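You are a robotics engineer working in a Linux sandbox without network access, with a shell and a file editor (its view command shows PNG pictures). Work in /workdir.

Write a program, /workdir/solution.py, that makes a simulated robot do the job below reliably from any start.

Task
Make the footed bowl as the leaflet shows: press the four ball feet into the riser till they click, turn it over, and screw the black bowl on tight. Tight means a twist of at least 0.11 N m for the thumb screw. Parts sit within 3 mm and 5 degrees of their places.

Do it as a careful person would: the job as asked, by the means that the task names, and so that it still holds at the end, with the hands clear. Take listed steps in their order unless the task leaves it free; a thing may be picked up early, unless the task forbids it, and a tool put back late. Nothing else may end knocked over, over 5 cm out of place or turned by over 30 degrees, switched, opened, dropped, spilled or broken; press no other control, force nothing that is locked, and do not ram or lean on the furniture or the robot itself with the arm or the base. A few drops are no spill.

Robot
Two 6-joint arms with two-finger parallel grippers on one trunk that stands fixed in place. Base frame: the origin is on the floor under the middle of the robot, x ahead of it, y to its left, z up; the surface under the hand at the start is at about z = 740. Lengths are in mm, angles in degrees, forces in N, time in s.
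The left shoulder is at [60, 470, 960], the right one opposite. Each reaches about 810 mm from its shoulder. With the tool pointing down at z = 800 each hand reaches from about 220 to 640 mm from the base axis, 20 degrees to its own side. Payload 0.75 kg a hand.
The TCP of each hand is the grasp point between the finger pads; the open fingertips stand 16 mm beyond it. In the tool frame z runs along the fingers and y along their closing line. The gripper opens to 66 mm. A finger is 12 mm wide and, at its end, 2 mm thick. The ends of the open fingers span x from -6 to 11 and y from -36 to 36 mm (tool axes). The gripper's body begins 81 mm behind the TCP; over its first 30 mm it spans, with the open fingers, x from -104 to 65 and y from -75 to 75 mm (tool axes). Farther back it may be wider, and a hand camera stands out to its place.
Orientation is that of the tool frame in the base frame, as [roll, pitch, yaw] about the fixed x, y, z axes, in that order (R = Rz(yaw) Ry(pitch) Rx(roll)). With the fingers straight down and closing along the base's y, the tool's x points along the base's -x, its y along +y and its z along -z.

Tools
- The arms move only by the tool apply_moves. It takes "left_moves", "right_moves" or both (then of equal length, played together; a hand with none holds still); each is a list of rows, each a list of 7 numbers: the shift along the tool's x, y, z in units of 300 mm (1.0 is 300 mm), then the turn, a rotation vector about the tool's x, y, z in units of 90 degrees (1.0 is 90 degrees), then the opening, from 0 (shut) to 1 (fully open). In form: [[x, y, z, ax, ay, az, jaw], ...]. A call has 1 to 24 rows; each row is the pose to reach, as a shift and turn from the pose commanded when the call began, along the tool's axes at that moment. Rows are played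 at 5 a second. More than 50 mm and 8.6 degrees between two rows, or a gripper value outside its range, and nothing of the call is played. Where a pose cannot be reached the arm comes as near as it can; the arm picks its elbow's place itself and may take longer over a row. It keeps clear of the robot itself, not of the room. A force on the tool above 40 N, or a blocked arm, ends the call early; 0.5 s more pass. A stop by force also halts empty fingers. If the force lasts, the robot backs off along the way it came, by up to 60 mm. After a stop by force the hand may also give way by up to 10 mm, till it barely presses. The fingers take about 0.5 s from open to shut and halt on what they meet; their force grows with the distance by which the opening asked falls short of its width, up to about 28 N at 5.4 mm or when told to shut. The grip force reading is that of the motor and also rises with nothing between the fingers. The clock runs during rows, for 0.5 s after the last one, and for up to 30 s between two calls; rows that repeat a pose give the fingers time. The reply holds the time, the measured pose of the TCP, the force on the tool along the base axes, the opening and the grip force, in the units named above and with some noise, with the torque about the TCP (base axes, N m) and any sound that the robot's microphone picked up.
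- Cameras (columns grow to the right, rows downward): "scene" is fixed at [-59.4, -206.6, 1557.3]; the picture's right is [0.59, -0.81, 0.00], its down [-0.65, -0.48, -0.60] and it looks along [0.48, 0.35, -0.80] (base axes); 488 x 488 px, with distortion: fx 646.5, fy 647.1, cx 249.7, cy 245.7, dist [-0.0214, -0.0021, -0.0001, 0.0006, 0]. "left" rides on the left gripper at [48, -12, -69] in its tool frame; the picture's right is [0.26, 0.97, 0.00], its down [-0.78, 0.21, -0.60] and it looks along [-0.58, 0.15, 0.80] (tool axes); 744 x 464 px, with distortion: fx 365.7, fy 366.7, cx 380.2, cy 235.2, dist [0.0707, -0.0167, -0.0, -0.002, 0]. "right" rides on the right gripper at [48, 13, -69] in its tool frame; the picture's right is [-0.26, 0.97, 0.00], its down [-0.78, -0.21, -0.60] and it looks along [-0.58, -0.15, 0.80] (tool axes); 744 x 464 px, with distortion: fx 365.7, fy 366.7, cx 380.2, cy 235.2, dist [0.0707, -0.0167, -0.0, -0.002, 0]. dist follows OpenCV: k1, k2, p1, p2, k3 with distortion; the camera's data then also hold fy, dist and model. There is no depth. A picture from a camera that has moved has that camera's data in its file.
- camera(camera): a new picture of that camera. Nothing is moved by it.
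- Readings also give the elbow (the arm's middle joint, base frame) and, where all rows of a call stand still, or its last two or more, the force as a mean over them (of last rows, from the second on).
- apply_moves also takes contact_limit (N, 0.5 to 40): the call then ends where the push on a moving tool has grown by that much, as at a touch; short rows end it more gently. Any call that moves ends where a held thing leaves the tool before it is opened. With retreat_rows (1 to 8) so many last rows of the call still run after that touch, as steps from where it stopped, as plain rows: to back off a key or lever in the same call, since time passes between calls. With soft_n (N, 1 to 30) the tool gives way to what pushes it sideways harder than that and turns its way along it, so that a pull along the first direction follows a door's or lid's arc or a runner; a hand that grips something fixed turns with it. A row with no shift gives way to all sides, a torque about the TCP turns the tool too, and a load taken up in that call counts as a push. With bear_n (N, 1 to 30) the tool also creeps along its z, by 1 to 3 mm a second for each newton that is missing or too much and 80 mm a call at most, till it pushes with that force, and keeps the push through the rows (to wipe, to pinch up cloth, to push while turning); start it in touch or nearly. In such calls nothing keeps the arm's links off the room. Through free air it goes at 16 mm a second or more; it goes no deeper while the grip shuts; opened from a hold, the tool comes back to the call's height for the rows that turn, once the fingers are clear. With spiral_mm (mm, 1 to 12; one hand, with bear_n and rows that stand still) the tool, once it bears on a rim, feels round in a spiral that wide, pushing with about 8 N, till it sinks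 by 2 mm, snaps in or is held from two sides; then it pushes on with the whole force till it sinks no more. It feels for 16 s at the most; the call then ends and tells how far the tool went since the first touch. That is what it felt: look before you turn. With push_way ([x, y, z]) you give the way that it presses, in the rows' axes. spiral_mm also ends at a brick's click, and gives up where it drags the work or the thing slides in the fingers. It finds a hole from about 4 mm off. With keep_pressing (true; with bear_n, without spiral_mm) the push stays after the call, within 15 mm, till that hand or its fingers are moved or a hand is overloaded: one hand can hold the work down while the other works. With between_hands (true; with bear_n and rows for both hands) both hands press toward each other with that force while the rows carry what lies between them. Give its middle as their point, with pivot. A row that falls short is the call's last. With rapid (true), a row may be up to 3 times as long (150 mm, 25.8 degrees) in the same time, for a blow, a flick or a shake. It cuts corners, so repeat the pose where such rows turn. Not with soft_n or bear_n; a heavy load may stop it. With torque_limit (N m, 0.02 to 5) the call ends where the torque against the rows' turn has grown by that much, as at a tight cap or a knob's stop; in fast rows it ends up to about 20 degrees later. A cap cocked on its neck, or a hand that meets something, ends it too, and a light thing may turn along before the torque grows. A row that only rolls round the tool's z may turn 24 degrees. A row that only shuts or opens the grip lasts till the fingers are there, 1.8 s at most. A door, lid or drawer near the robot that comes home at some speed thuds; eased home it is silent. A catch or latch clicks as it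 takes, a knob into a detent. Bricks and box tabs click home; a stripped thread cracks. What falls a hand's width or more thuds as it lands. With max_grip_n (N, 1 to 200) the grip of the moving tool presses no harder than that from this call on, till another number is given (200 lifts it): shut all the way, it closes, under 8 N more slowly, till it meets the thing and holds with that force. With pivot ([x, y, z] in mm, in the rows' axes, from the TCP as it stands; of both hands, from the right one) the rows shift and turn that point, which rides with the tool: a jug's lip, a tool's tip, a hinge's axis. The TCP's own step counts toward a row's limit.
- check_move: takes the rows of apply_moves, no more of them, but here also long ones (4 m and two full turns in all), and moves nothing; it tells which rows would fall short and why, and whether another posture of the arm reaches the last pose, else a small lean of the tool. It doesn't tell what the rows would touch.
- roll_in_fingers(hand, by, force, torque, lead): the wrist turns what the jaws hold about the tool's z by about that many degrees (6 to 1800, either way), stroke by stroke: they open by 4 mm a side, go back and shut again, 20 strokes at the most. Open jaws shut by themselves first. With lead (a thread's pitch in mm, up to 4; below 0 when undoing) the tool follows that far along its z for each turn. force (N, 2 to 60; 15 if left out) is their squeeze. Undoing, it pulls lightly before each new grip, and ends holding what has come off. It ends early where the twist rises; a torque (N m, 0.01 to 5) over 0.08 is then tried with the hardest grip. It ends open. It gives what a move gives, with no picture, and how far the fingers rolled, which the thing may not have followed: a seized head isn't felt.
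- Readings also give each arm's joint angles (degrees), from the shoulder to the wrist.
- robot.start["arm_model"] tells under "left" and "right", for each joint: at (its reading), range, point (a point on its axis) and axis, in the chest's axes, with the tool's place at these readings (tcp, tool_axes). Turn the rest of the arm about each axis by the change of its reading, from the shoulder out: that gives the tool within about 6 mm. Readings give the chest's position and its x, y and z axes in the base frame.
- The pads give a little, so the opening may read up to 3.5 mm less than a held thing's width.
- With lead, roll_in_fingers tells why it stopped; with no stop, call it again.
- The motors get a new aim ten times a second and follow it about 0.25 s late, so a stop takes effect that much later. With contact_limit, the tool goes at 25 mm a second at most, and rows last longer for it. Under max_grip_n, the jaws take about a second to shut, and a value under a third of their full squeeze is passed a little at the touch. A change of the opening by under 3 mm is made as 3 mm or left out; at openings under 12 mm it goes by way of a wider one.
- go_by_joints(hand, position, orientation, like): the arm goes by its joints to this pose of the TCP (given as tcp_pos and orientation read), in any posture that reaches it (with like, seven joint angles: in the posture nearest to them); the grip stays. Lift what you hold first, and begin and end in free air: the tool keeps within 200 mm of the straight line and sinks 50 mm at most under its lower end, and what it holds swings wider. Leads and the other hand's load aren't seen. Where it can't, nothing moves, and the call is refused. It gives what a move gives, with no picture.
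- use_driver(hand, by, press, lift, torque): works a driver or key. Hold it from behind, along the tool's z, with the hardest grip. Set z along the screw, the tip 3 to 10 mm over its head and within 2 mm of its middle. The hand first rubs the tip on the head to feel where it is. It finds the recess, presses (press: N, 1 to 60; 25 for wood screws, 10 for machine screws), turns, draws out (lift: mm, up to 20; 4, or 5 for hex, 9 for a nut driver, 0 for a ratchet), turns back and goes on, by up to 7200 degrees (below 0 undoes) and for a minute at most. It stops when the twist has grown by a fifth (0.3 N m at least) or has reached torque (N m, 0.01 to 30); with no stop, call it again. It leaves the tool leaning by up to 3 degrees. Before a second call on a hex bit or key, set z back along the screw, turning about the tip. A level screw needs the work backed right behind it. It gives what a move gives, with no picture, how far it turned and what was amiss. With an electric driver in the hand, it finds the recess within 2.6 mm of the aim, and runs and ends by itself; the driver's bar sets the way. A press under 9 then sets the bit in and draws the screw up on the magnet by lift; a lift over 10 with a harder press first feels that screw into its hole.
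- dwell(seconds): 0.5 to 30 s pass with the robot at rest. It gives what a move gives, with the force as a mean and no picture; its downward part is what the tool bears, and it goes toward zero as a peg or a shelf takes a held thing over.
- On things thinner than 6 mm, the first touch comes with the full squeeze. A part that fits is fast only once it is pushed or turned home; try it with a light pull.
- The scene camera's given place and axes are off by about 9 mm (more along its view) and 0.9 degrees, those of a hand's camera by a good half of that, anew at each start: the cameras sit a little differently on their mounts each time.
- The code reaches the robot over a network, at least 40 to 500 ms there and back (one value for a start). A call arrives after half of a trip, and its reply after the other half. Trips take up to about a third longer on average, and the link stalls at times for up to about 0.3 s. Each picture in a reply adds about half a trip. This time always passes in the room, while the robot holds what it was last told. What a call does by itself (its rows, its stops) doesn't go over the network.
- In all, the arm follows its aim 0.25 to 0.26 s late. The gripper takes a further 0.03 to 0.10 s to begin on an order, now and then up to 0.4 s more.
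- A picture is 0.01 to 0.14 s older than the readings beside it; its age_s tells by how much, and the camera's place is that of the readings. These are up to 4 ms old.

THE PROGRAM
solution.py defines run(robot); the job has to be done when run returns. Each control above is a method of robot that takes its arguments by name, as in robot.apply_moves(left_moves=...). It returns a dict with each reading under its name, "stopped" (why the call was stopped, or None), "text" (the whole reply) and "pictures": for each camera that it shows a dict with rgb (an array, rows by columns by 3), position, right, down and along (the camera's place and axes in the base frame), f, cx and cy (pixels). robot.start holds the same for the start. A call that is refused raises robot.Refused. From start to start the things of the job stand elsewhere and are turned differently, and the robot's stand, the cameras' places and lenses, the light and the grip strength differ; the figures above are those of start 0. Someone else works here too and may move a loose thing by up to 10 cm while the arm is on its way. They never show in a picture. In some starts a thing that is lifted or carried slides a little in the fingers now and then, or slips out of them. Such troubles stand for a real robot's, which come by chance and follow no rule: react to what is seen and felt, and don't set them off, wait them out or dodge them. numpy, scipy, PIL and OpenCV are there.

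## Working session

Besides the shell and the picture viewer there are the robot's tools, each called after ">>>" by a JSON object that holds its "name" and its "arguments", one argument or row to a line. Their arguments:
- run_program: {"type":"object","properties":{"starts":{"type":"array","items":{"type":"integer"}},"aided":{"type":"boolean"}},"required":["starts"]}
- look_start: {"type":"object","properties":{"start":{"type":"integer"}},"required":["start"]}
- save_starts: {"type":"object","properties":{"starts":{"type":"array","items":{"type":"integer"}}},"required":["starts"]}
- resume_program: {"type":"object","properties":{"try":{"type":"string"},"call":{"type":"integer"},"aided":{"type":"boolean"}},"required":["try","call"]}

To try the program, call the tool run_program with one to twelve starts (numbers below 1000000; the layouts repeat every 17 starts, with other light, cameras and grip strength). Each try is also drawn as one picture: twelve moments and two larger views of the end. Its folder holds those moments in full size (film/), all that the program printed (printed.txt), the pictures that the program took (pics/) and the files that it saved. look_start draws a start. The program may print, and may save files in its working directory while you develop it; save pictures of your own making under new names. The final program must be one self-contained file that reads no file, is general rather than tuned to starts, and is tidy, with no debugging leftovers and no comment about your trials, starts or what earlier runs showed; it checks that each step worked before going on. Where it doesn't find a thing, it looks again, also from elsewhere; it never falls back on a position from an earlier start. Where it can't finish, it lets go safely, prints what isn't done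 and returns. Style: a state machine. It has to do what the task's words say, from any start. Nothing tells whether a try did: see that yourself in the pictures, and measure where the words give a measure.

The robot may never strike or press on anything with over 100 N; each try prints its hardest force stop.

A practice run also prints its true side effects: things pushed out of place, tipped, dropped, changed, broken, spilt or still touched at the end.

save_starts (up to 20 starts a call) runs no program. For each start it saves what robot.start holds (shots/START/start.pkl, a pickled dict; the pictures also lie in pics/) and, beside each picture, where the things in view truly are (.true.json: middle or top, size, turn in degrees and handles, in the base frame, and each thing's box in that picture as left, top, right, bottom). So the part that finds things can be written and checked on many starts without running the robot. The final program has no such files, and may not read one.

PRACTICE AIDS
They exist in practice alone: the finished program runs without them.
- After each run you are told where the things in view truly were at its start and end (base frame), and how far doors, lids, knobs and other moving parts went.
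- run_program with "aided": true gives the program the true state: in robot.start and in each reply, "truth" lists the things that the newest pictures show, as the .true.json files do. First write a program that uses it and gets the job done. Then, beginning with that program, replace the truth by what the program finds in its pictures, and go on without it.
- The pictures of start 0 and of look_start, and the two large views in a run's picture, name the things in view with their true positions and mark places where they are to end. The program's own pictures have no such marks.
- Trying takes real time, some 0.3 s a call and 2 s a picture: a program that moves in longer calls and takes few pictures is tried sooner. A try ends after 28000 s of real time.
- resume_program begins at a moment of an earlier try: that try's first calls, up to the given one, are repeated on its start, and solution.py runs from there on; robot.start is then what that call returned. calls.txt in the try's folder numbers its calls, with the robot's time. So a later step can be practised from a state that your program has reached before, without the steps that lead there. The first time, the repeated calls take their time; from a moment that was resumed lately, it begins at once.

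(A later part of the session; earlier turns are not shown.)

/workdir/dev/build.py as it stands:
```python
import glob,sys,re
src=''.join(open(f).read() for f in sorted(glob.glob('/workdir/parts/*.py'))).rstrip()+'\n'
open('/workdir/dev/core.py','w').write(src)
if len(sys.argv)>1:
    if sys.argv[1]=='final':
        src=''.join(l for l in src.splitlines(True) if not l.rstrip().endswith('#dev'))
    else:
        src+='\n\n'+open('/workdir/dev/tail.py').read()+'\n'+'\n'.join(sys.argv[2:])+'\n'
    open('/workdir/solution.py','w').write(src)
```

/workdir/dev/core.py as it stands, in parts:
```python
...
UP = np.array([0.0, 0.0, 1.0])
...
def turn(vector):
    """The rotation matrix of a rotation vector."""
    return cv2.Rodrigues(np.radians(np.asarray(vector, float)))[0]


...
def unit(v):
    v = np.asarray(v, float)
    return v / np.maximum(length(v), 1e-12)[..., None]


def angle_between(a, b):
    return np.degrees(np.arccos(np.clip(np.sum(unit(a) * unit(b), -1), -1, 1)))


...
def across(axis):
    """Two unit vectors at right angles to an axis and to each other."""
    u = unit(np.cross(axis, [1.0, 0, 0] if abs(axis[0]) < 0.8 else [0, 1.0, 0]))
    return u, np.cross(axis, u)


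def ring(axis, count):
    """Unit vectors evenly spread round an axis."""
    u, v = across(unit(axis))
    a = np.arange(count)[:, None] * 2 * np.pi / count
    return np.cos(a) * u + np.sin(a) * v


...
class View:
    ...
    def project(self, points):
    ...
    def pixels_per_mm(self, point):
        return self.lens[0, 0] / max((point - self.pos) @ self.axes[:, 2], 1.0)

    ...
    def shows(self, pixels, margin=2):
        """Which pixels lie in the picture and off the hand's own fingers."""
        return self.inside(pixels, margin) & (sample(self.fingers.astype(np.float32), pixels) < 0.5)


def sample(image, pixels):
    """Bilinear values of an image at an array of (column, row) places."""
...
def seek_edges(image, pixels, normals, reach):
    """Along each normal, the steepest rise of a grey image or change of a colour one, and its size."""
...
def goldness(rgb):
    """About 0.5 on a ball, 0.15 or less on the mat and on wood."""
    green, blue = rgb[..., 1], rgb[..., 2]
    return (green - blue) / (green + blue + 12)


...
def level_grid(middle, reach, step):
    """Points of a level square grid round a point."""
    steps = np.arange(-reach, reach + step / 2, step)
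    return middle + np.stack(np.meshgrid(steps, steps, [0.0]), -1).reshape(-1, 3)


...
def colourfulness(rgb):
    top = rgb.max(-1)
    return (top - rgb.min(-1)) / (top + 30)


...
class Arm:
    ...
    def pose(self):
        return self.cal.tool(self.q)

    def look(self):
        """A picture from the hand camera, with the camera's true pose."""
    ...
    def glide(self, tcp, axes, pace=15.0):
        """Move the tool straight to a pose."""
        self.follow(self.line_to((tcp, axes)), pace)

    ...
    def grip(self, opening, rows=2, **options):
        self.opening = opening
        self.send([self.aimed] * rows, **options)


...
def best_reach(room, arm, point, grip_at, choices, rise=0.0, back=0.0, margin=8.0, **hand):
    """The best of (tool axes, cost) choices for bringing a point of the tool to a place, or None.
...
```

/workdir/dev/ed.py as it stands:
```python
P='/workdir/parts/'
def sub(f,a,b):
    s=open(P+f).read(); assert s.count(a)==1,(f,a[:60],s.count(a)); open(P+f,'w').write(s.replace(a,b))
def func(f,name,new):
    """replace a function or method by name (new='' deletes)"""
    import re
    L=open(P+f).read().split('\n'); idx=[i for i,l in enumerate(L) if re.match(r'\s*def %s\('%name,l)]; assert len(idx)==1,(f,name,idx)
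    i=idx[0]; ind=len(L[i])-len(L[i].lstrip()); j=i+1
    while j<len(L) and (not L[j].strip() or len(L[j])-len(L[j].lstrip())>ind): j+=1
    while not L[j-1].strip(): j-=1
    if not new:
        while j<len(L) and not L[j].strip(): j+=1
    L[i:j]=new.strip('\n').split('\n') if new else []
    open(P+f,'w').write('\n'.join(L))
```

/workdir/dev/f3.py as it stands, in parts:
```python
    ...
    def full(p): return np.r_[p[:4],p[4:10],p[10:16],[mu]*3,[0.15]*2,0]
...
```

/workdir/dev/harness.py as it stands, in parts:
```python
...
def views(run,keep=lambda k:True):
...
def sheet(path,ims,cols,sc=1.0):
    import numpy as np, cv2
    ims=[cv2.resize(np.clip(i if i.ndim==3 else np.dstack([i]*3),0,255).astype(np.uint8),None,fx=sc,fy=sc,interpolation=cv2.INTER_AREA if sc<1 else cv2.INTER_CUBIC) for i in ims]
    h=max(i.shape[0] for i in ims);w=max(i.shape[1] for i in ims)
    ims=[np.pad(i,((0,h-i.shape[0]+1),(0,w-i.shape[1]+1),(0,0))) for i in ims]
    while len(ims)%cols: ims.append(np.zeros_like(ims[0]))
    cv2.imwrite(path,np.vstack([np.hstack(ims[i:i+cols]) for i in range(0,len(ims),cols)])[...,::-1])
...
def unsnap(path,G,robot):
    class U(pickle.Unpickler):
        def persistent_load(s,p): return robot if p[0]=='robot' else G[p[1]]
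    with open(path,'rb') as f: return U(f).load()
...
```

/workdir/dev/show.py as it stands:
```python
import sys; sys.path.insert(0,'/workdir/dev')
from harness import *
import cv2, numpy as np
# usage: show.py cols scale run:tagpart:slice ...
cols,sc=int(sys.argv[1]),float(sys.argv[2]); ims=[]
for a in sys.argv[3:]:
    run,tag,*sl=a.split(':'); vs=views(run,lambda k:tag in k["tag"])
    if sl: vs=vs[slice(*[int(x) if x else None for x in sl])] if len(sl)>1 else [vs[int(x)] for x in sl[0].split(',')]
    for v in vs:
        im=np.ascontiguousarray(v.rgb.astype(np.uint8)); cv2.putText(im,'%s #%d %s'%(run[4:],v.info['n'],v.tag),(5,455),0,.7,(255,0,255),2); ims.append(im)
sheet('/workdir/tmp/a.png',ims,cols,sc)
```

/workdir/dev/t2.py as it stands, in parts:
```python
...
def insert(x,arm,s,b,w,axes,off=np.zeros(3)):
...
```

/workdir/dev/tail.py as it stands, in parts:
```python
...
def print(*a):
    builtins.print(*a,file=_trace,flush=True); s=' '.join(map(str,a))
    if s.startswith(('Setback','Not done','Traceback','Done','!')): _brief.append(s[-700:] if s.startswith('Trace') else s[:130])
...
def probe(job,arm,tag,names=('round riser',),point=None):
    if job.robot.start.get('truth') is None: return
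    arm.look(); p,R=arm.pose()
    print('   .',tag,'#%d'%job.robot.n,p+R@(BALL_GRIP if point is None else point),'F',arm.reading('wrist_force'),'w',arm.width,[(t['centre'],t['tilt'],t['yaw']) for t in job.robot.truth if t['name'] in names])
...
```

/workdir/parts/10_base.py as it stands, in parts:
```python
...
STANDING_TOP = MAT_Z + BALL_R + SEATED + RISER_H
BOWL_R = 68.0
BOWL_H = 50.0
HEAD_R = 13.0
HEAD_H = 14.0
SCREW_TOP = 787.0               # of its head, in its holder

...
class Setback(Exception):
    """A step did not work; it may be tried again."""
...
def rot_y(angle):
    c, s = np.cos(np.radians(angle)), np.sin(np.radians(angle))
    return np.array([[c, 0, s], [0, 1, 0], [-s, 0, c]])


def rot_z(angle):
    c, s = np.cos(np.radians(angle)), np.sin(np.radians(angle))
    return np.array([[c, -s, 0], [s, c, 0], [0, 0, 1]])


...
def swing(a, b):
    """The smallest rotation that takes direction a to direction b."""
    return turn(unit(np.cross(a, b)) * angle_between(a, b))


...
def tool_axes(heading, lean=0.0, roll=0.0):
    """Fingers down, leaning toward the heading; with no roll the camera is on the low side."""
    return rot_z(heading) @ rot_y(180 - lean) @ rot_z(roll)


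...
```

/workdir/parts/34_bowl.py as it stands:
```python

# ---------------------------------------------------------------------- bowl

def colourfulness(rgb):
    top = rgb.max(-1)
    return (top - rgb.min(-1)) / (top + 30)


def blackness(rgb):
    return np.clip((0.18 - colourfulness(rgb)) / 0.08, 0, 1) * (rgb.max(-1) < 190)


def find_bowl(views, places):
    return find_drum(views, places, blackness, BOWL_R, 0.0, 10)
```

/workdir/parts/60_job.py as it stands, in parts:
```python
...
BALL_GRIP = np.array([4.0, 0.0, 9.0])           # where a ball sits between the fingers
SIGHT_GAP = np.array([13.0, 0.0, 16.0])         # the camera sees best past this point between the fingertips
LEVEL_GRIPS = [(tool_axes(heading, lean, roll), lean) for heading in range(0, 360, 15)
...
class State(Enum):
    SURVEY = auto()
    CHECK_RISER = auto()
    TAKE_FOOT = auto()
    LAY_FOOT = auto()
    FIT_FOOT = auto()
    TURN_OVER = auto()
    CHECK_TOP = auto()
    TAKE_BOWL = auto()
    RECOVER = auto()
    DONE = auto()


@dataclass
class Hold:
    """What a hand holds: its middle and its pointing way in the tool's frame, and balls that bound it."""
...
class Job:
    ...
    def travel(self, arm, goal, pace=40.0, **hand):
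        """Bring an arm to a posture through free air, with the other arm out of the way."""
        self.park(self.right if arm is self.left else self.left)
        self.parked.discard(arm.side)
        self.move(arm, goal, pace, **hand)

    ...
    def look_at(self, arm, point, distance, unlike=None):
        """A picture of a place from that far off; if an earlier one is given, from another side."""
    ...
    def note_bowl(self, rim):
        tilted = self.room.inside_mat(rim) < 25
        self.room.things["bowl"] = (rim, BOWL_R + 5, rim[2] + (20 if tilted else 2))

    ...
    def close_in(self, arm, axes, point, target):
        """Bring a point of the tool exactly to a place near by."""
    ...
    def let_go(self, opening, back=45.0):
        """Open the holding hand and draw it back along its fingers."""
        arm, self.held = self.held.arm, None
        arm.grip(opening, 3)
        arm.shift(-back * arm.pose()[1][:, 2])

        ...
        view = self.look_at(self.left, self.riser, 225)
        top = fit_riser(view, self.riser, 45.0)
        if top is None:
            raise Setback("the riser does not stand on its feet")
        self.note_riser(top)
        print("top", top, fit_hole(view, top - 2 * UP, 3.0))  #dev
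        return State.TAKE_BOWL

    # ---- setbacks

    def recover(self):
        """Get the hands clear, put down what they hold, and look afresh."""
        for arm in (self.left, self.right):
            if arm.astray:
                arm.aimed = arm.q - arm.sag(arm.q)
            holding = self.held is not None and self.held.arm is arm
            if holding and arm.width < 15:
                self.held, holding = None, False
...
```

View /workdir/tmp/a.png

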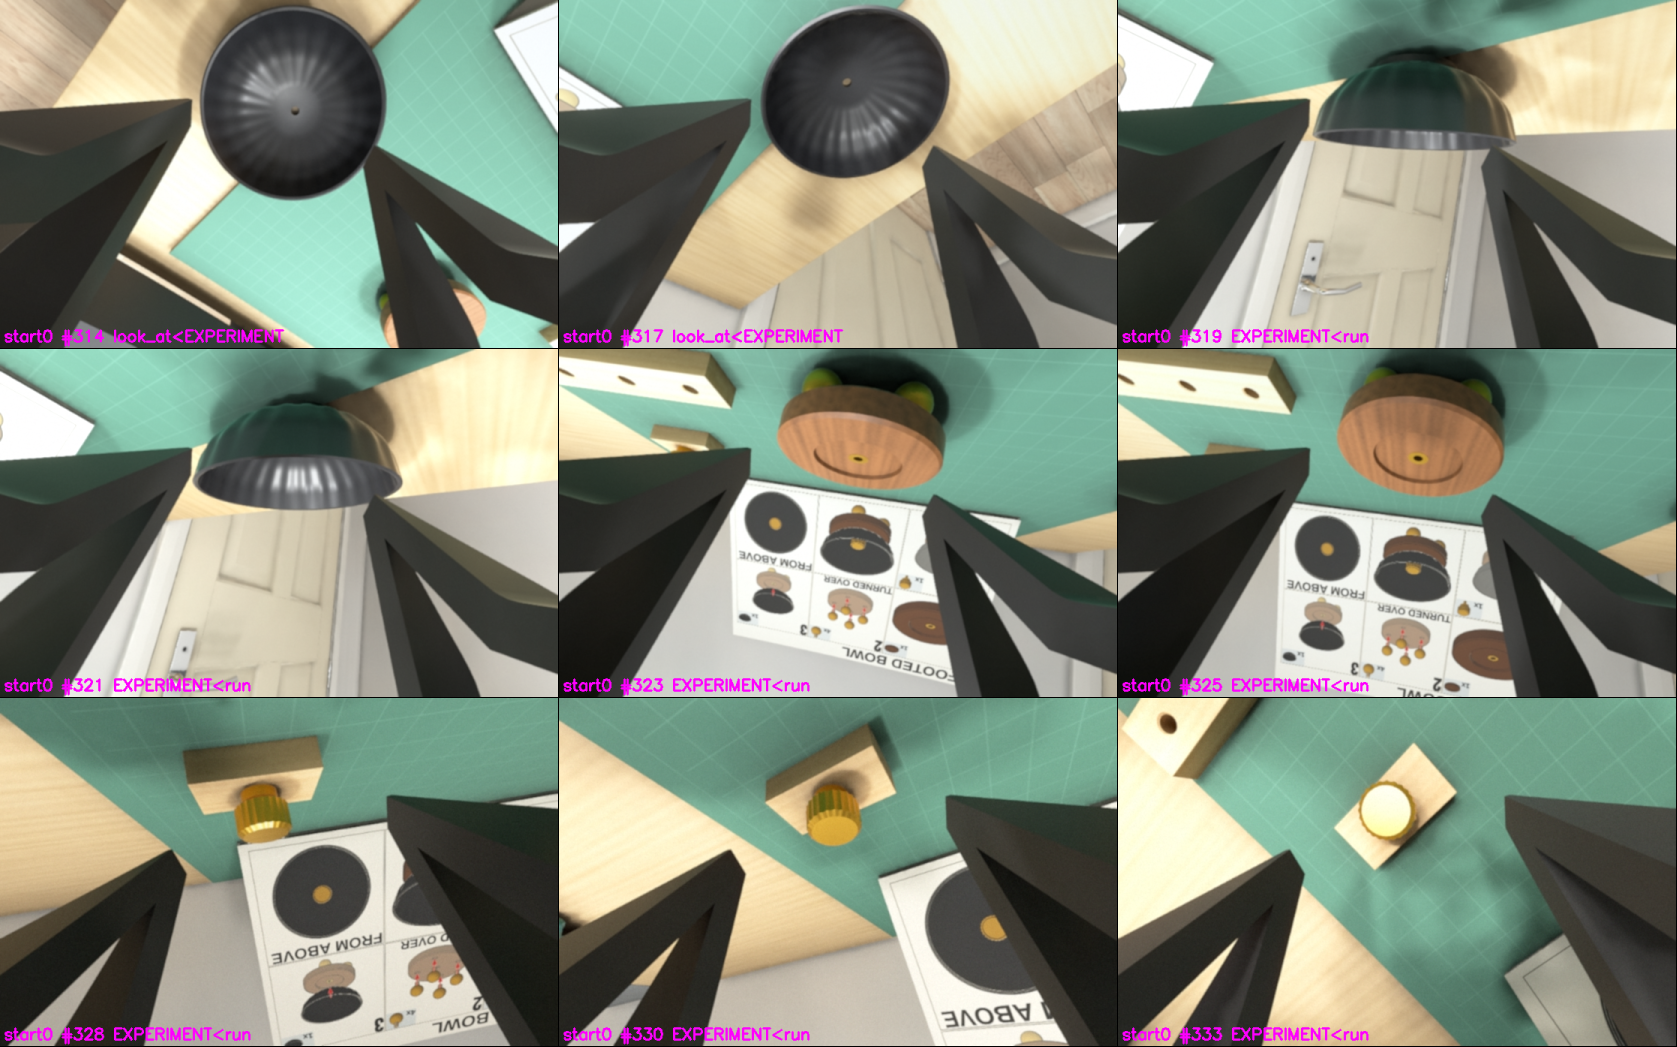

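```bash
cd /workdir; cat >> parts/34_bowl.py <<'E'


def turned_points(top, axis, profile, count=60):
    """Points on a round body, given by (radius, depth under its top) pairs, with its axis pointing up."""
    radii, depths = np.array(profile, float).T[:, :, None, None]
    return (top + radii * ring(axis, count) - depths * axis).reshape(-1, 3)


def turned_outline(view, points):
    """Those of a convex body's points that make its outline in a picture, and the outline's outward normals."""
    pixels = view.project(points)
    hull = cv2.convexHull(pixels.astype(np.float32), returnPoints=False).ravel()
    way = unit(pixels[np.roll(hull, 1)] - pixels[np.roll(hull, -1)])
    normals = np.c_[-way[:, 1], way[:, 0]]
    normals *= np.sign(np.sum(normals * (pixels[hull] - pixels[hull].mean(0)), 1))[:, None]
    return points[hull], normals


def fit_turned(views, top, axis, profile, outside, slack, tilt_slack):
    """Lay a round body's outline on the edges where `outside` rises in the pictures.

    Returns the middle of its top, its axis, and the share of its visible outline that agrees.
    """
    images, first = [outside(view) for view in views], (top, axis)
    for reach in (np.max(slack), np.max(slack) / 2, 2.0, 1.0):
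        marks, visible = [], 0
        for view, image in zip(views, images):
            points, normals = turned_outline(view, turned_points(top, axis, profile))
            pixels = view.project(points)
            edges, size = seek_edges(image, pixels, normals, reach * view.pixels_per_mm(top) + 1)
            shown = view.shows(edges + 3 * normals) & view.shows(edges - 3 * normals)
            sound = shown & (size > 0.12 * np.percentile(size * shown, 85))
            marks.append((view, points[sound] - top, edges[sound], normals[sound]))
            visible += shown.sum()
        spokes = np.array(across(axis))

        def misses(x):
            rotation = turn(x[3:] @ spokes)
            return np.concatenate([np.sum((view.project(top + x[:3] + arms @ rotation.T) - edges) * normals, 1)
                                   for view, arms, edges, normals in marks]
                                  + [(top + x[:3] - first[0]) / slack,
                                     np.degrees(rotation @ axis - first[1]) / tilt_slack])

        fit = least_squares(misses, np.zeros(5), loss="cauchy", f_scale=0.4 + reach / 4)
        top, axis = top + fit.x[:3], turn(fit.x[3:] @ spokes) @ axis
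    return top, axis, np.sum(np.abs(fit.fun[:-6]) < 1.2) / max(visible, 30)


def chroma(view):
    return np.ptp(view.light, axis=2)
E
python3 dev/build.py; cat > tmp/q.py <<'E'
import sys; sys.path.insert(0,'/workdir/dev')
from harness import *
import numpy as np, core
from core import *
np.set_printoptions(precision=2,suppress=True,linewidth=170)
vs=views('019_start0'); job=unsnap('runs/018_start0/312_TAKE_BOWL.state',core.__dict__,None)
rim=job.room.things['bowl'][0]; print(rim,job.riser,[v.on_grid for v in vs])
for R in (67,68,69):
    print(R,fit_turned(vs[:2],rim,UP,[(R,1)],chroma,12,15))
for v in vs[:2]: print(fit_turned([v],rim,UP,[(68,1)],chroma,12,15))
top,axis,_=fit_turned(vs[:2],rim,UP,[(68,1)],chroma,12,15); print(angle_between(axis,UP), top-25*axis)
ims=[]
def section(v,top,axis,R,D,k):
    # resample the plane through the axis facing the camera
    side=unit(np.cross(axis,top-v.pos)); r=np.arange(-R,R,1/k); d=np.arange(-5,D,1/k)
    P=top+r[None,:,None]*side-d[:,None,None]*axis
    im=np.clip(255*(sample(v.rgb,v.project(P))/255)**0.6,0,255).astype(np.uint8).copy()
    st=10 if R>40 else 5
    for a in range(-R//st*st,R,st): im[::3,int((a+R)*k)]=255
    for a in range(0,D,st): im[int((a+5)*k),::3]=255
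    return im
ims=[section(v,top,axis,80,60,5) for v in vs[2:4]]
t=job.riser
ims+=[section(vs[4],t,UP,70,45,5)]
s=job.room.things['screw'][0]; 
s,_,sc=fit_turned(vs[6:9],s,UP,[(11,0),(13,2),(13,13)],lambda v:-goldness(v.soft),6,0.01); print(s,sc)
ims+=[section(vs[6],s,UP,30,30,11)]
sheet('tmp/a.png',ims,2,1)
E
python3 tmp/q.py
```

```text
[410. 380. 799.] [349.78  97.98 790.1 ] [True, True, True, True, True, True, True, True, True]
67 (array([406.45, 381.05, 798.12]), array([-0.  ,  0.22,  0.98]), np.float64(0.6752136752136753))
68 (array([406.6 , 381.83, 796.45]), array([-0.  ,  0.24,  0.97]), np.float64(1.0))
69 (array([407.1 , 382.59, 794.65]), array([0.  , 0.25, 0.97]), np.float64(0.7692307692307693))
(array([411.4 , 379.2 , 796.52]), array([0.2 , 0.12, 0.97]), np.float64(1.0))
(array([406.52, 381.81, 796.71]), array([0.  , 0.24, 0.97]), np.float64(1.0))
13.644183313659797 [406.63 375.93 772.15]
[440.19 -97.56 786.44] 0.7578947368421053
```

View /workdir/tmp/a.png

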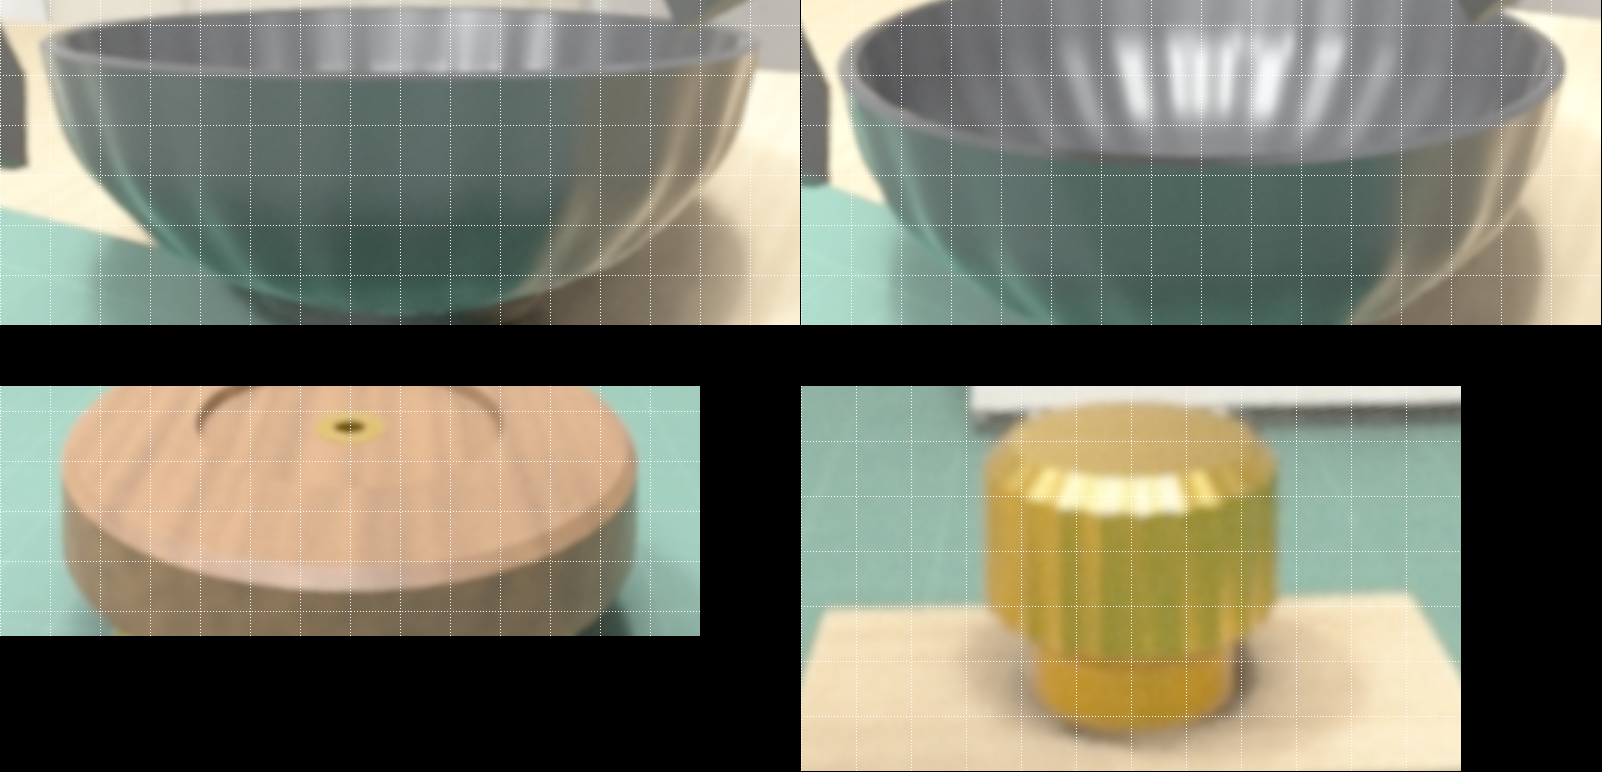

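```bash
cd /workdir; cat > tmp/e.py <<'E'
import sys; sys.path.insert(0,'/workdir/dev')
from ed import *
J='60_job.py'
sub('10_base.py',"""BOWL_R = 68.0
BOWL_H = 50.0
HEAD_R = 13.0
HEAD_H = 14.0
""","""SEAT_DEPTH = 3.0
BOWL_R = 68.0
BOWL_H = 50.0
BOWL_FLOOR = 45.0               # under its rim
BOWL_SHAPE = [(68, 1), (66.5, 8), (63.5, 16), (57, 26), (46, 36), (28, 50)]     # radius, depth under its top
HEAD_R = 13.0
HEAD_H = 14.0
SCREW_H = 34.0
SCREW_SHAPE = [(11, 0), (13, 2), (13, 14)]
""")
sub(J,"    TAKE_BOWL = auto()\n","    TAKE_BOWL = auto()\n    SET_BOWL = auto()\n    CHECK_BOWL = auto()\n    TAKE_SCREW = auto()\n")
sub(J,"""SIGHT_GAP =""","""WALL_GRIP = np.array([4.0, 0.0, 7.0])           # where the fingers hold the bowl's wall
WALL_SPOT, WALL_SLOPE = np.array([65.0, 0.0, -9.0]), 13.0       # that spot from the rim's middle; the wall's slope
SIGHT_GAP =""")
sub(J,"""    # ---- setbacks
""","""    # ---- the bowl

    def sight_bowl(self):
        \"\"\"The middle of the bowl's rim and its axis, from two sides.\"\"\"
        views = [self.look_at(self.left, self.room.things["bowl"][0], 215)]
        views.append(self.look_at(self.left, self.room.things["bowl"][0], 215, unlike=views[0]))
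        rim, axis, share = fit_turned(views, self.room.things["bowl"][0], UP, BOWL_SHAPE[:1], chroma, 14.0, 15.0)
        print("bowl", rim, axis * 57.3, share * 100)  #dev
        if share < 0.5:
            raise Setback("the bowl is not where it was")
        return rim, axis

    def take_bowl(self):
        \"\"\"Pick the bowl up by its wall.\"\"\"
        arm, best = self.left, None
        rim, axis = self.sight_bowl()
        self.note_bowl(rim)
        for side in (-90, 90):
            for lean in (0, 10, 20, 30):
                grasp = rot_y(WALL_SLOPE) @ tool_axes(side, lean)
                centre = WALL_GRIP - WALL_SPOT @ grasp
                choices = [(swing(UP, axis) @ rot_z(heading) @ grasp, abs(lean - 10) / 25) for heading in range(0, 360, 15)]
                reach = best_reach(self.room, arm, rim, centre, choices, back=50, margin=20, opening=28, skip=["bowl"])
                hold = self.bowl_hold(arm, centre, -UP @ grasp)
                onward = reach and self.seating_reach(hold)
                if onward and (not best or reach.cost + onward.cost < best[0]):
                    best = reach.cost + onward.cost, reach, hold
        if best is None:
            raise Setback("the bowl stands where the hand cannot take it")
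        _, reach, hold = best
        print("   grasp cost %.1f" % best[0], reach.axes[:, 2], hold.centre)  #dev
        arm.opening = 28
        self.travel(arm, reach.standoff, opening=28)
        rim, _, share = fit_turned([arm.look()], rim, axis, BOWL_SHAPE, chroma, np.array([6, 6, 1.0]), 1.0)
        print("   again", rim, share * 100)  #dev
        if share < 0.4:
            raise Setback("the bowl is not where it was")
        arm.glide(rim - reach.axes @ (hold.centre + [0, 0, 20]), reach.axes, 10)
        self.close_in(arm, reach.axes, hold.centre, rim)
        self.probe(arm, "around", ("black bowl",), hold.centre)  #dev
        arm.grip(0, 4)
        if not 0.5 < arm.width < 9:
            raise Setback("the fingers missed the bowl's wall")
        self.held = hold
        self.probe(arm, "gripped", ("black bowl",), hold.centre)  #dev
        del self.room.things["bowl"]
        tcp, axes = arm.pose()
        arm.glide(tcp + 70 * UP, swing(axes @ hold.way, -UP) @ axes, 8)
        self.probe(arm, "lifted", ("black bowl",), hold.centre)  #dev
        return State.SET_BOWL

    @staticmethod
    def bowl_hold(arm, centre, way):
        balls = turned_points(centre, -way, [(52, 14), (24, 36)], 10)
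        return Hold(arm, "bowl", centre, way, np.c_[balls, np.full(len(balls), 16)])

    def seating_reach(self, hold):
        choices = [(rot_z(heading) @ swing(hold.way, -UP), 0) for heading in range(0, 360, 15)]
        return best_reach(self.room, hold.arm, self.riser + BOWL_H * UP, hold.centre, choices, rise=40, margin=20,
                          opening=28, skip=["riser"], load=hold.load)

    def measure_bowl(self):
        \"\"\"See how the bowl sits in the hand.\"\"\"
        held = self.held
        view = held.arm.look()
        tcp, axes = view.tool
        rim, axis, share = fit_turned([view], tcp + axes @ held.centre, -axes @ held.way, BOWL_SHAPE, chroma, 8.0, 8.0)
        print("   in hand", (rim - tcp) @ axes, -axis @ axes * 57.3, share * 100, "was", held.centre, held.way * 57.3, held.arm.width)  #dev
        if share < 0.4:
            raise Setback("the bowl is not in the hand")
        self.held = self.bowl_hold(held.arm, (rim - tcp) @ axes, -axis @ axes)

    def set_bowl(self):
        \"\"\"Set the held bowl's foot into the seat of the riser.\"\"\"
        arm = self.held.arm
        self.measure_bowl()
        reach = self.seating_reach(self.held)
        if reach is None:
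            raise Setback("the bowl cannot be brought to the riser")
        self.travel(arm, reach.standoff, 15.0)
        axes = reach.axes
        for height in (22, 8):
            self.measure_bowl()
            axes = swing(axes @ self.held.way, -UP) @ axes
            foot = self.held.centre + BOWL_H * self.held.way
            self.close_in(arm, axes, foot, self.riser + height * UP)
            self.probe(arm, "hover", ("black bowl", "round riser"), foot)  #dev
        for height in (4, 2, 0, -1.5, -3, -4.5):  #dev
            self.close_in(arm, axes, foot, self.riser + height * UP)  #dev
            self.probe(arm, "down", ("black bowl", "round riser"), foot)  #dev
        self.let_go(26)
        self.note_bowl(self.riser + (BOWL_H - SEAT_DEPTH) * UP)
        return State.CHECK_BOWL

    def check_bowl(self):
        self.sight_bowl()
        view = self.look_at(self.left, self.riser, 150)
        return State.DONE

    # ---- setbacks
""")
E
python3 tmp/e.py;  python3 dev/build.py dev 'RESUME="018_start0/312_TAKE_BOWL"'
```

```text
(no output)
```

>>> {"name": "resume_program", "arguments": {
  "try": "018_start0",
  "call": 312,
  "aided": true
}}

```text
start 0: the program ran to its end; ended at 816 s after 153 calls; force stops 0; side effects: none; picture: runs/020_start0/film.png
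truly, at the start (base frame, mm): round riser middle [387.0, 65.0, 758.0], turned -89.0 degrees; black bowl middle [400.0, 348.0, 771.0], turned -84.0 degrees; ball foot middle [506.0, 110.0, 760.0], turned -142.0 degrees; ball foot middle [493.0, 44.0, 759.0], turned 54.0 degrees; ball foot middle [304.0, 17.0, 760.0], turned 138.0 degrees; ball foot middle [277.0, 77.0, 760.0], turned 179.0 degrees; thumb screw middle [439.0, -125.0, 770.0], turned -89.0 degrees; bowl project board middle [477.0, 66.0, 752.0], turned -89.0 degrees; bowl leaflet middle [651.0, 68.0, 882.0], turned -89.0 degrees; teal t-shirt middle [428.0, -489.0, 772.0], its own corners (two of the hem, then the upper outer ends) [[403.0, -516.0, 741.0], [413.0, -457.0, 741.0], [398.0, -398.0, 741.0], [472.0, -533.0, 741.0]], the middle of its top edge [443.0, -465.0, 801.0], 19% lying open
truly, at the end (base frame, mm): round riser middle [347.0, 70.0, 781.0], turned -3.0 degrees; black bowl middle [408.0, 356.0, 770.0], turned -93.0 degrees; ball foot middle [318.0, 44.0, 766.0], turned 169.0 degrees; thumb screw middle [439.0, -125.0, 770.0], turned -89.0 degrees; bowl project board middle [477.0, 66.0, 752.0], turned -89.0 degrees; teal t-shirt middle [428.0, -489.0, 772.0], its own corners (two of the hem, then the upper outer ends) [[403.0, -516.0, 741.0], [413.0, -457.0, 741.0], [398.0, -398.0, 741.0], [472.0, -533.0, 741.0]], the middle of its top edge [443.0, -465.0, 801.0], 19% lying open; bowl leaflet middle [651.0, 68.0, 882.0], turned -89.0 degrees
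Setback in SET_BOWL: the bowl is not in the hand
Setback in CHECK_RISER: the riser is not where it was
Setback in CHECK_RISER: the riser is not where it was
Setback in CHECK_RISER: the riser is not where it was
Setback in CHECK_RISER: the riser is not where it was
Setback in CHECK_RISER: the riser is not where it was
```

```bash
cd /workdir; head -14 runs/020_start0/trace.txt | cut -c1-220; python3 dev/show.py 3 0.75 020_start0::2:8
```

```text
-- TAKE_BOWL #312 t0
bowl [406.6 381.9 796.5] [-0.1 13.5 55.7] 100.0
   grasp cost 0.2 [ 0.  0. -1.] [ 5.  65.4 12.8]
   again [409.7 385.3 793.9] 85.29411764705883
   . around #323 [410.6 385.3 795.2] F [ 0.  -0.6 -1.7] w 28.1 [([400.0, 348.0, 771.0], 14, -84.0)]
   . gripped #325 [411.9 386.  798.2] F [-1.1 -0.3  0.5] w 2.4 [([408.0, 351.0, 771.0], 15, -92.0)]
   . lifted #327 [410.8 384.5 879.8] F [ 0.9 -0.7 -2.6] w 2.0 [([408.0, 355.0, 849.0], 5, -93.0)]
-- SET_BOWL #327 t535
   in hand [ 4.6 62.8 16.8] [ 11.3 -16.8  53.6] 30.0 was [ 5.  65.4 12.8] [  9.7 -12.9  55. ] 2.0
Setback in SET_BOWL: the bowl is not in the hand
-- RECOVER #328 t535
-- SURVEY #328 t535
left 5 views 5 on grid 4 unseen 0 37
right 4 views 4 on grid 4 unseen 1 32
```

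View /workdir/tmp/a.png

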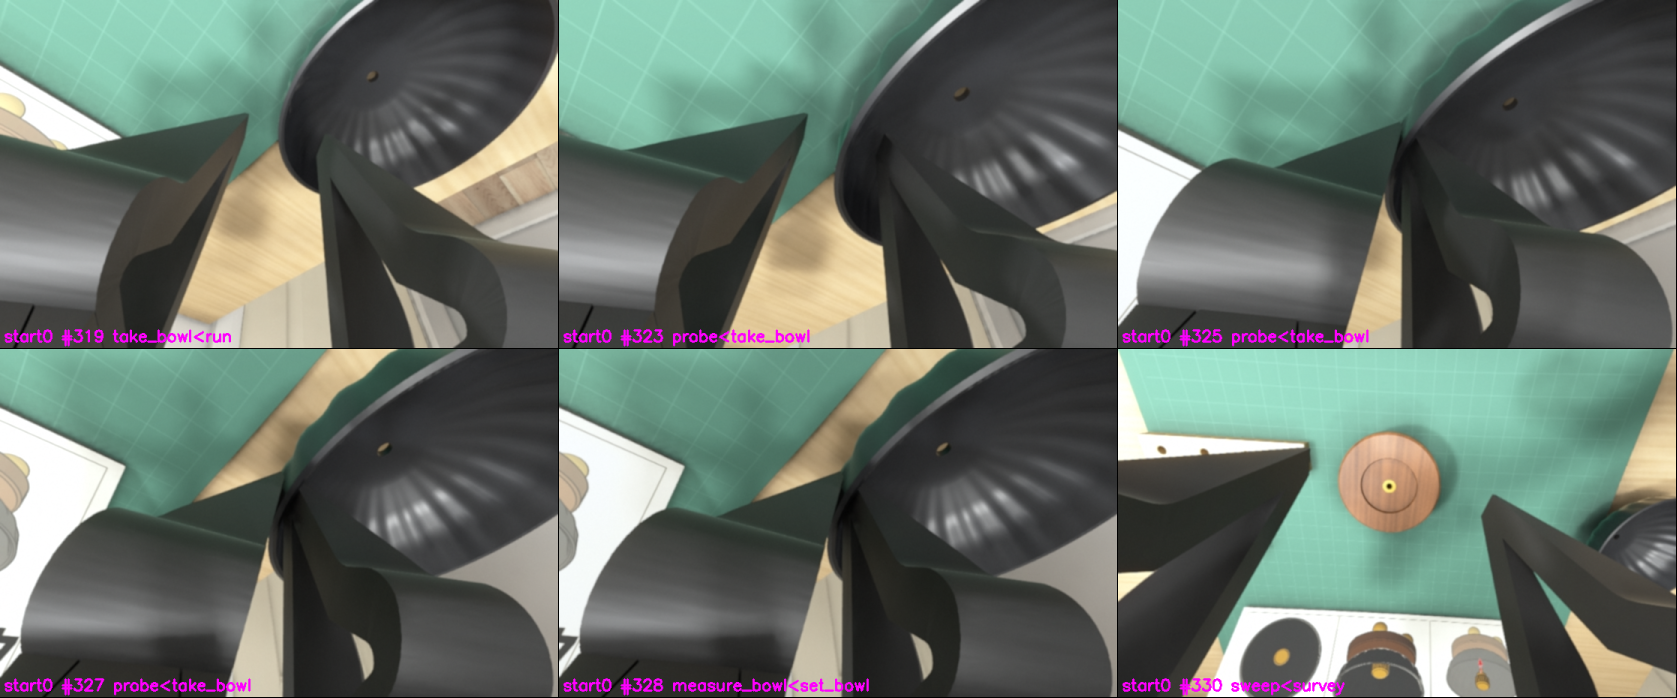

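```bash
cd /workdir; cat > tmp/q.py <<'E'
import sys; sys.path.insert(0,'/workdir/dev')
from harness import *
import numpy as np, core
from core import *
np.set_printoptions(precision=2,suppress=True,linewidth=170)
vs=views('020_start0',lambda k:k['n']<329)
def draw(v,top,axis,im=None):
    im=np.ascontiguousarray(np.clip(255*(v.rgb/255)**0.6,0,255).astype(np.uint8)) if im is None else im
    im=cv2.resize(im,None,fx=2,fy=2,interpolation=cv2.INTER_CUBIC)
    for prof,c in (([(68,1)],(255,0,0)),([(65,0)],(255,255,0)),([(3.5,45)],(0,255,255))):
        for p in v.project(turned_points(top,axis,prof,90 if prof[0][0]>9 else 10)): cv2.circle(im,(int(p[0]*2+1),int(p[1]*2+1)),1,c,-1)
    for p in v.project(turned_outline(v,turned_points(top,axis,BOWL_SHAPE))[0]): cv2.circle(im,(int(p[0]*2+1),int(p[1]*2+1)),1,(255,0,255),-1)
    return im[:640,680:]
top,axis,_=fit_turned(vs[:2],np.array([410,380,799.]),UP,[(68,1)],chroma,12,15)
ims=[draw(vs[2],top,axis),draw(vs[3],top,axis)]
v=vs[-1]; tcp,ax=v.tool; t,a=tcp+ax@[5,65.4,12.8],-ax@unit([9.7,-12.9,55])
col=lambda v:colourfulness(v.soft)
t,a,s=fit_turned([v],t,a,[(68,1)],col,8,8); print((t-tcp)@ax,-a@ax*57.3,s,angle_between(a,UP))
ims+=[draw(v,t,a),draw(v,t,a,np.dstack([np.clip(col(v)*600,0,255).astype(np.uint8)]*3))]
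print([v.on_grid for v in vs])
sheet('tmp/a.png',ims,2,1)
E
python3 tmp/q.py
```

```text
[ 2.56 63.7  19.04] [ 12.06 -16.3   53.59] 0.36666666666666664 4.2528221582030525
[True, True, True, True, True, True, True]
```

View /workdir/tmp/a.png

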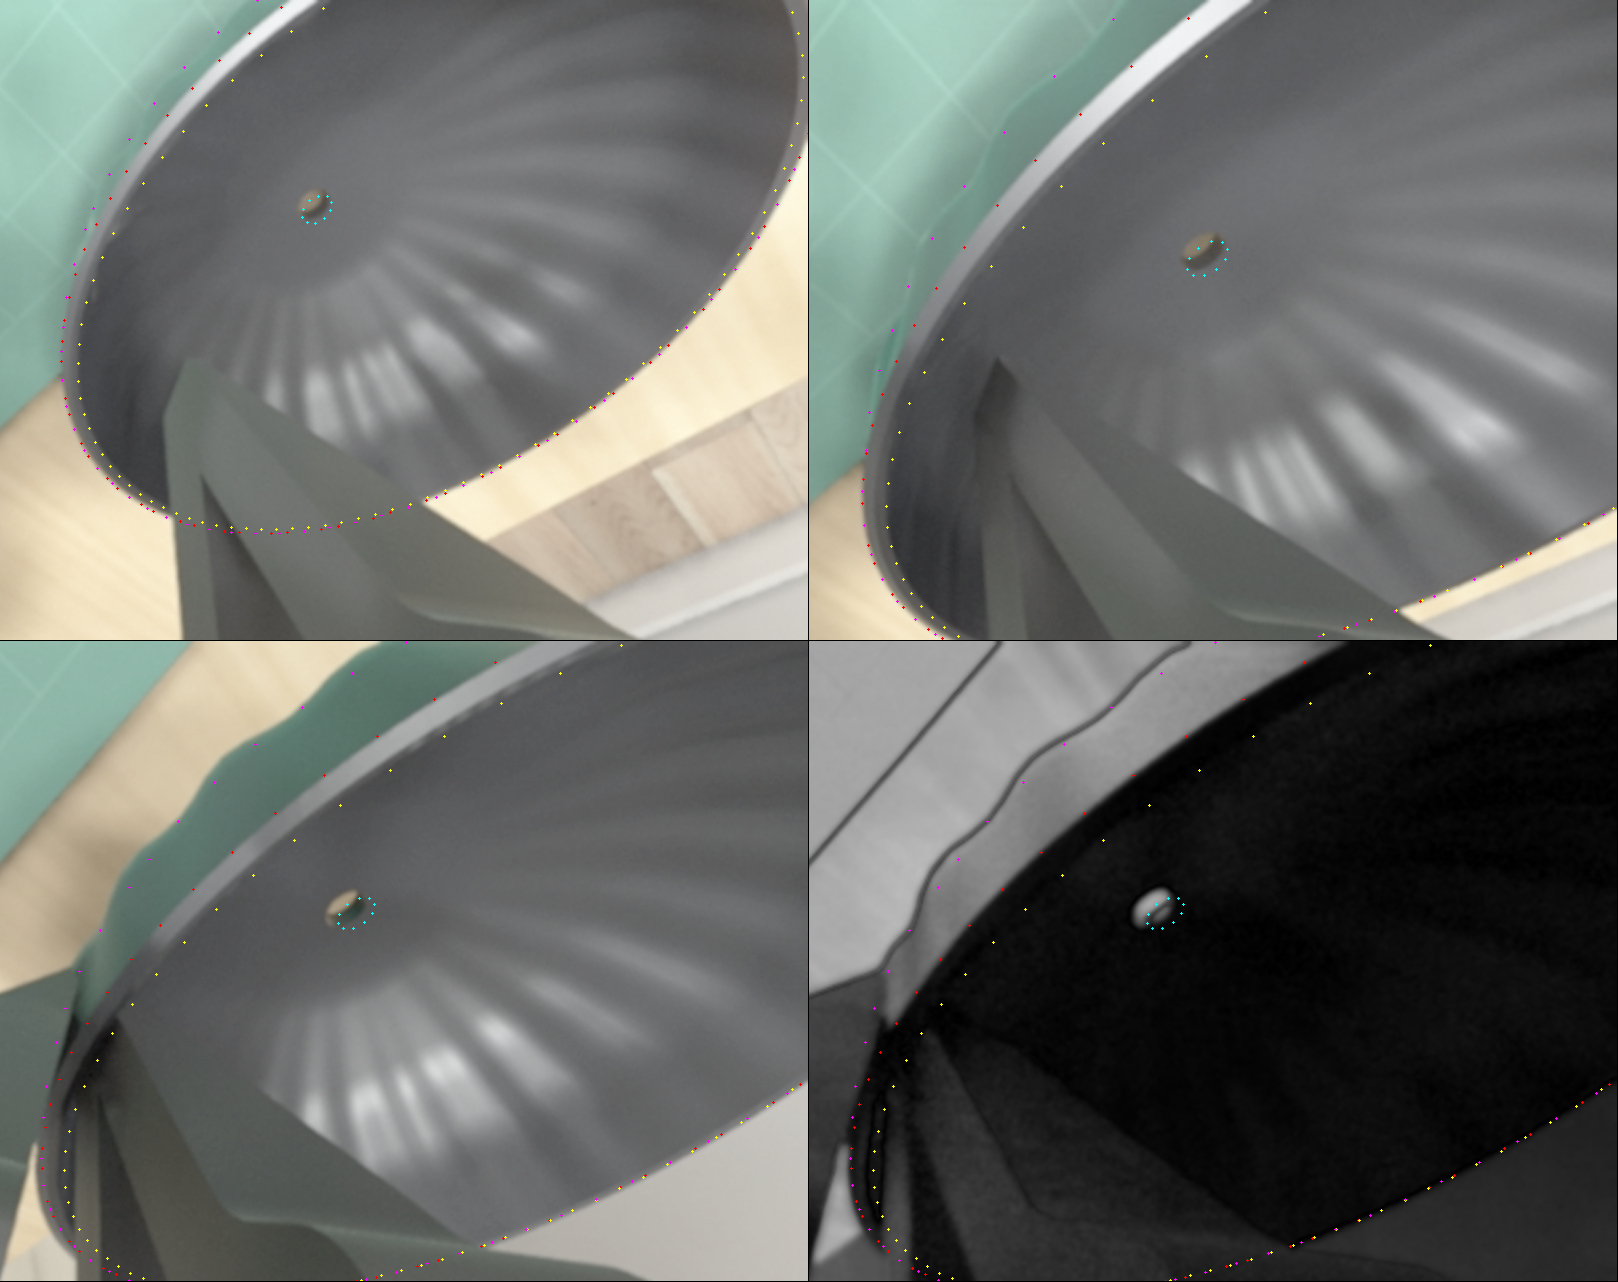

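```bash
cd /workdir; cat > tmp/e.py <<'E'
import sys; sys.path.insert(0,'/workdir/dev')
from ed import *
J='60_job.py'; B='34_bowl.py'
sub('10_base.py',"""BOWL_FLOOR = 45.0               # under its rim
BOWL_SHAPE = [(68, 1), (66.5, 8), (63.5, 16), (57, 26), (46, 36), (28, 50)]     # radius, depth under its top
""","""BOWL_FLOOR = 47.0               # under its rim
BOWL_HOLE_R = 3.6
""")
sub('10_base.py',"SCREW_SHAPE = [(11, 0), (13, 2), (13, 14)]","HEAD_SHAPE = [(11, 0), (13, 2), (13, 14)]       # radius, depth under its top")
sub(B,"def fit_turned(views, top, axis, profile, outside, slack, tilt_slack):","def fit_turned(views, top, axis, profile, outside, slack, tilt_slack, more=lambda top, axis: []):")
sub(B,"""    Returns the middle""","""    `more` gives further misses of a pose.  Returns the middle""")
sub(B,"its axis, and the share of its visible outline that agrees.","its axis,\n    and the share of its visible outline that agrees.")
sub(B,"""                                  + [(top + x[:3] - first[0]) / slack,
""","""                                  + [more(top + x[:3], rotation @ axis), (top + x[:3] - first[0]) / slack,
""")
sub(B,"np.sum(np.abs(fit.fun[:-6]) < 1.2) / max(visible, 30)","np.sum(np.abs(fit.fun[:sum(len(mark[1]) for mark in marks)]) < 1.5) / max(visible, 15)")
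func(B,'chroma','''
def off_bowl(view):
    """A picture that rises from the bowl's dark grey to whatever is behind it."""
    return colourfulness(view.soft) + 0.1 * np.log(view.soft.max(2) + 10)


def find_bowl_hole(view, guess, axis, slack):
    """The pixel of the hole in the bowl's floor, through which something coloured shows, or None."""
    image, spokes = colourfulness(view.soft), ring(axis, 16)
    for reach, step in ((slack, 1.0), (1.0, 0.2)):
        places = guess + level_grid(np.zeros(3), reach, step)[:, :2] @ np.array(across(axis))
        inner, outer = (sample(image, view.project(places[:, None] + (BOWL_HOLE_R + by) * spokes)) for by in (-0.8, 1.5))
        scores = np.sqrt(inner).mean(1) - np.sqrt(outer).mean(1)
        guess = places[scores.argmax()]
    return view.project(guess) if scores.max() > 0.08 else None


def fit_bowl(views, rim, axis, slack, tilt_slack, hole=None):
    """The middle of the bowl's rim, its axis and how well they fit; `hole` is that one's pixel in the first view."""
    def hole_miss(top, way):
        return [] if hole is None else np.tile(views[0].project(top - BOWL_FLOOR * way) - hole, 5)

    return fit_turned(views, rim, axis, [(BOWL_R, 1)], off_bowl, slack, tilt_slack, hole_miss)
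''')
E
python3 tmp/e.py; python3 dev/build.py; cat > tmp/q.py <<'E'
import sys; sys.path.insert(0,'/workdir/dev')
from harness import *
import numpy as np, core
from core import *
np.set_printoptions(precision=2,suppress=True,linewidth=170)
vs=views('020_start0',lambda k:k['n']<329)
def draw(v,top,axis,im=None):
    im=np.ascontiguousarray(np.clip(255*(v.rgb/255)**0.6,0,255).astype(np.uint8)) if im is None else im
    im=cv2.resize(im,None,fx=2,fy=2,interpolation=cv2.INTER_CUBIC)
    for prof,c in (([(68,1)],(255,0,0)),([(3.6,47)],(0,255,255))):
        for p in v.project(turned_points(top,axis,prof,90 if prof[0][0]>9 else 10)): cv2.circle(im,(int(p[0]*2+1),int(p[1]*2+1)),1,c,-1)
    return im[:640,680:]
top,axis,s=fit_bowl(vs[:2],np.array([410,380,799.]),UP,12,15); print(top,axis*57.3,s)
for v in vs[:4]:
    h=find_bowl_hole(v,top-47*axis,axis,8); print(h, v.project(top-47*axis), fit_bowl([v],top,axis,6,2.,h), fit_bowl([v],top,axis,6,2.))
ims=[draw(vs[3],top,axis)]
for v in vs[4:]:
    tcp,ax=v.tool; t,a=tcp+ax@[5,65.4,12.8],-ax@unit([9.7,-12.9,55])
    h=find_bowl_hole(v,t-47*a,a,14)
    t,a,s=fit_bowl([v],t,a,8,8,h); print(h,(t-tcp)@ax,-a@ax*57.3,s,angle_between(a,UP),t-25*a,[x['centre'] for x in v.truth if 'black' in x['name']])
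    ims+=[draw(v,t,a)]
sheet('tmp/a.png',ims,2,.8)
E
python3 tmp/q.py
```

```text
[406.9  381.8  793.81] [ 0.36 13.68 55.64] 1.0
[392.38 145.84] [392.57 146.46] (array([406.53, 381.24, 793.71]), array([-0.01,  0.22,  0.98]), np.float64(1.0)) (array([406.06, 381.53, 793.98]), array([-0.03,  0.23,  0.97]), np.float64(1.0))
[384.72 110.54] [384.93 109.93] (array([407.04, 382.03, 793.22]), array([0.  , 0.23, 0.97]), np.float64(1.0)) (array([407.04, 382.03, 793.2 ]), array([0.  , 0.23, 0.97]), np.float64(1.0))
[495.81 100.51] [495.18  99.77] (array([406.3 , 381.92, 795.17]), array([0.  , 0.24, 0.97]), np.float64(0.967741935483871)) (array([406.33, 382.  , 795.03]), array([0.  , 0.24, 0.97]), np.float64(0.967741935483871))
[535.97 123.79] [533.97 122.37] (array([406.27, 381.81, 795.52]), array([-0.  ,  0.24,  0.97]), np.float64(0.8421052631578947)) (array([405.74, 381.41, 796.54]), array([0.01, 0.24, 0.97]), np.float64(1.0))
[521.78 138.02] [ 2.77 62.8  13.69] [ 11.84 -13.87  54.32] 0.6 15.36979353258948 [414.16 378.5  773.14] [[408.0, 351.0, 771.0]]
[511.96 133.68] [ 2.68 62.24 16.77] [ 11.91 -17.08  53.38] 0.7333333333333333 4.895412021681993 [414.74 381.95 850.83] [[408.0, 355.0, 849.0]]
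[511.96 133.68] [ 2.83 62.29 16.67] [ 11.77 -17.2   53.38] 0.7333333333333333 4.937956534842844 [414.66 381.81 850.98] [[408.0, 355.0, 849.0]]
```

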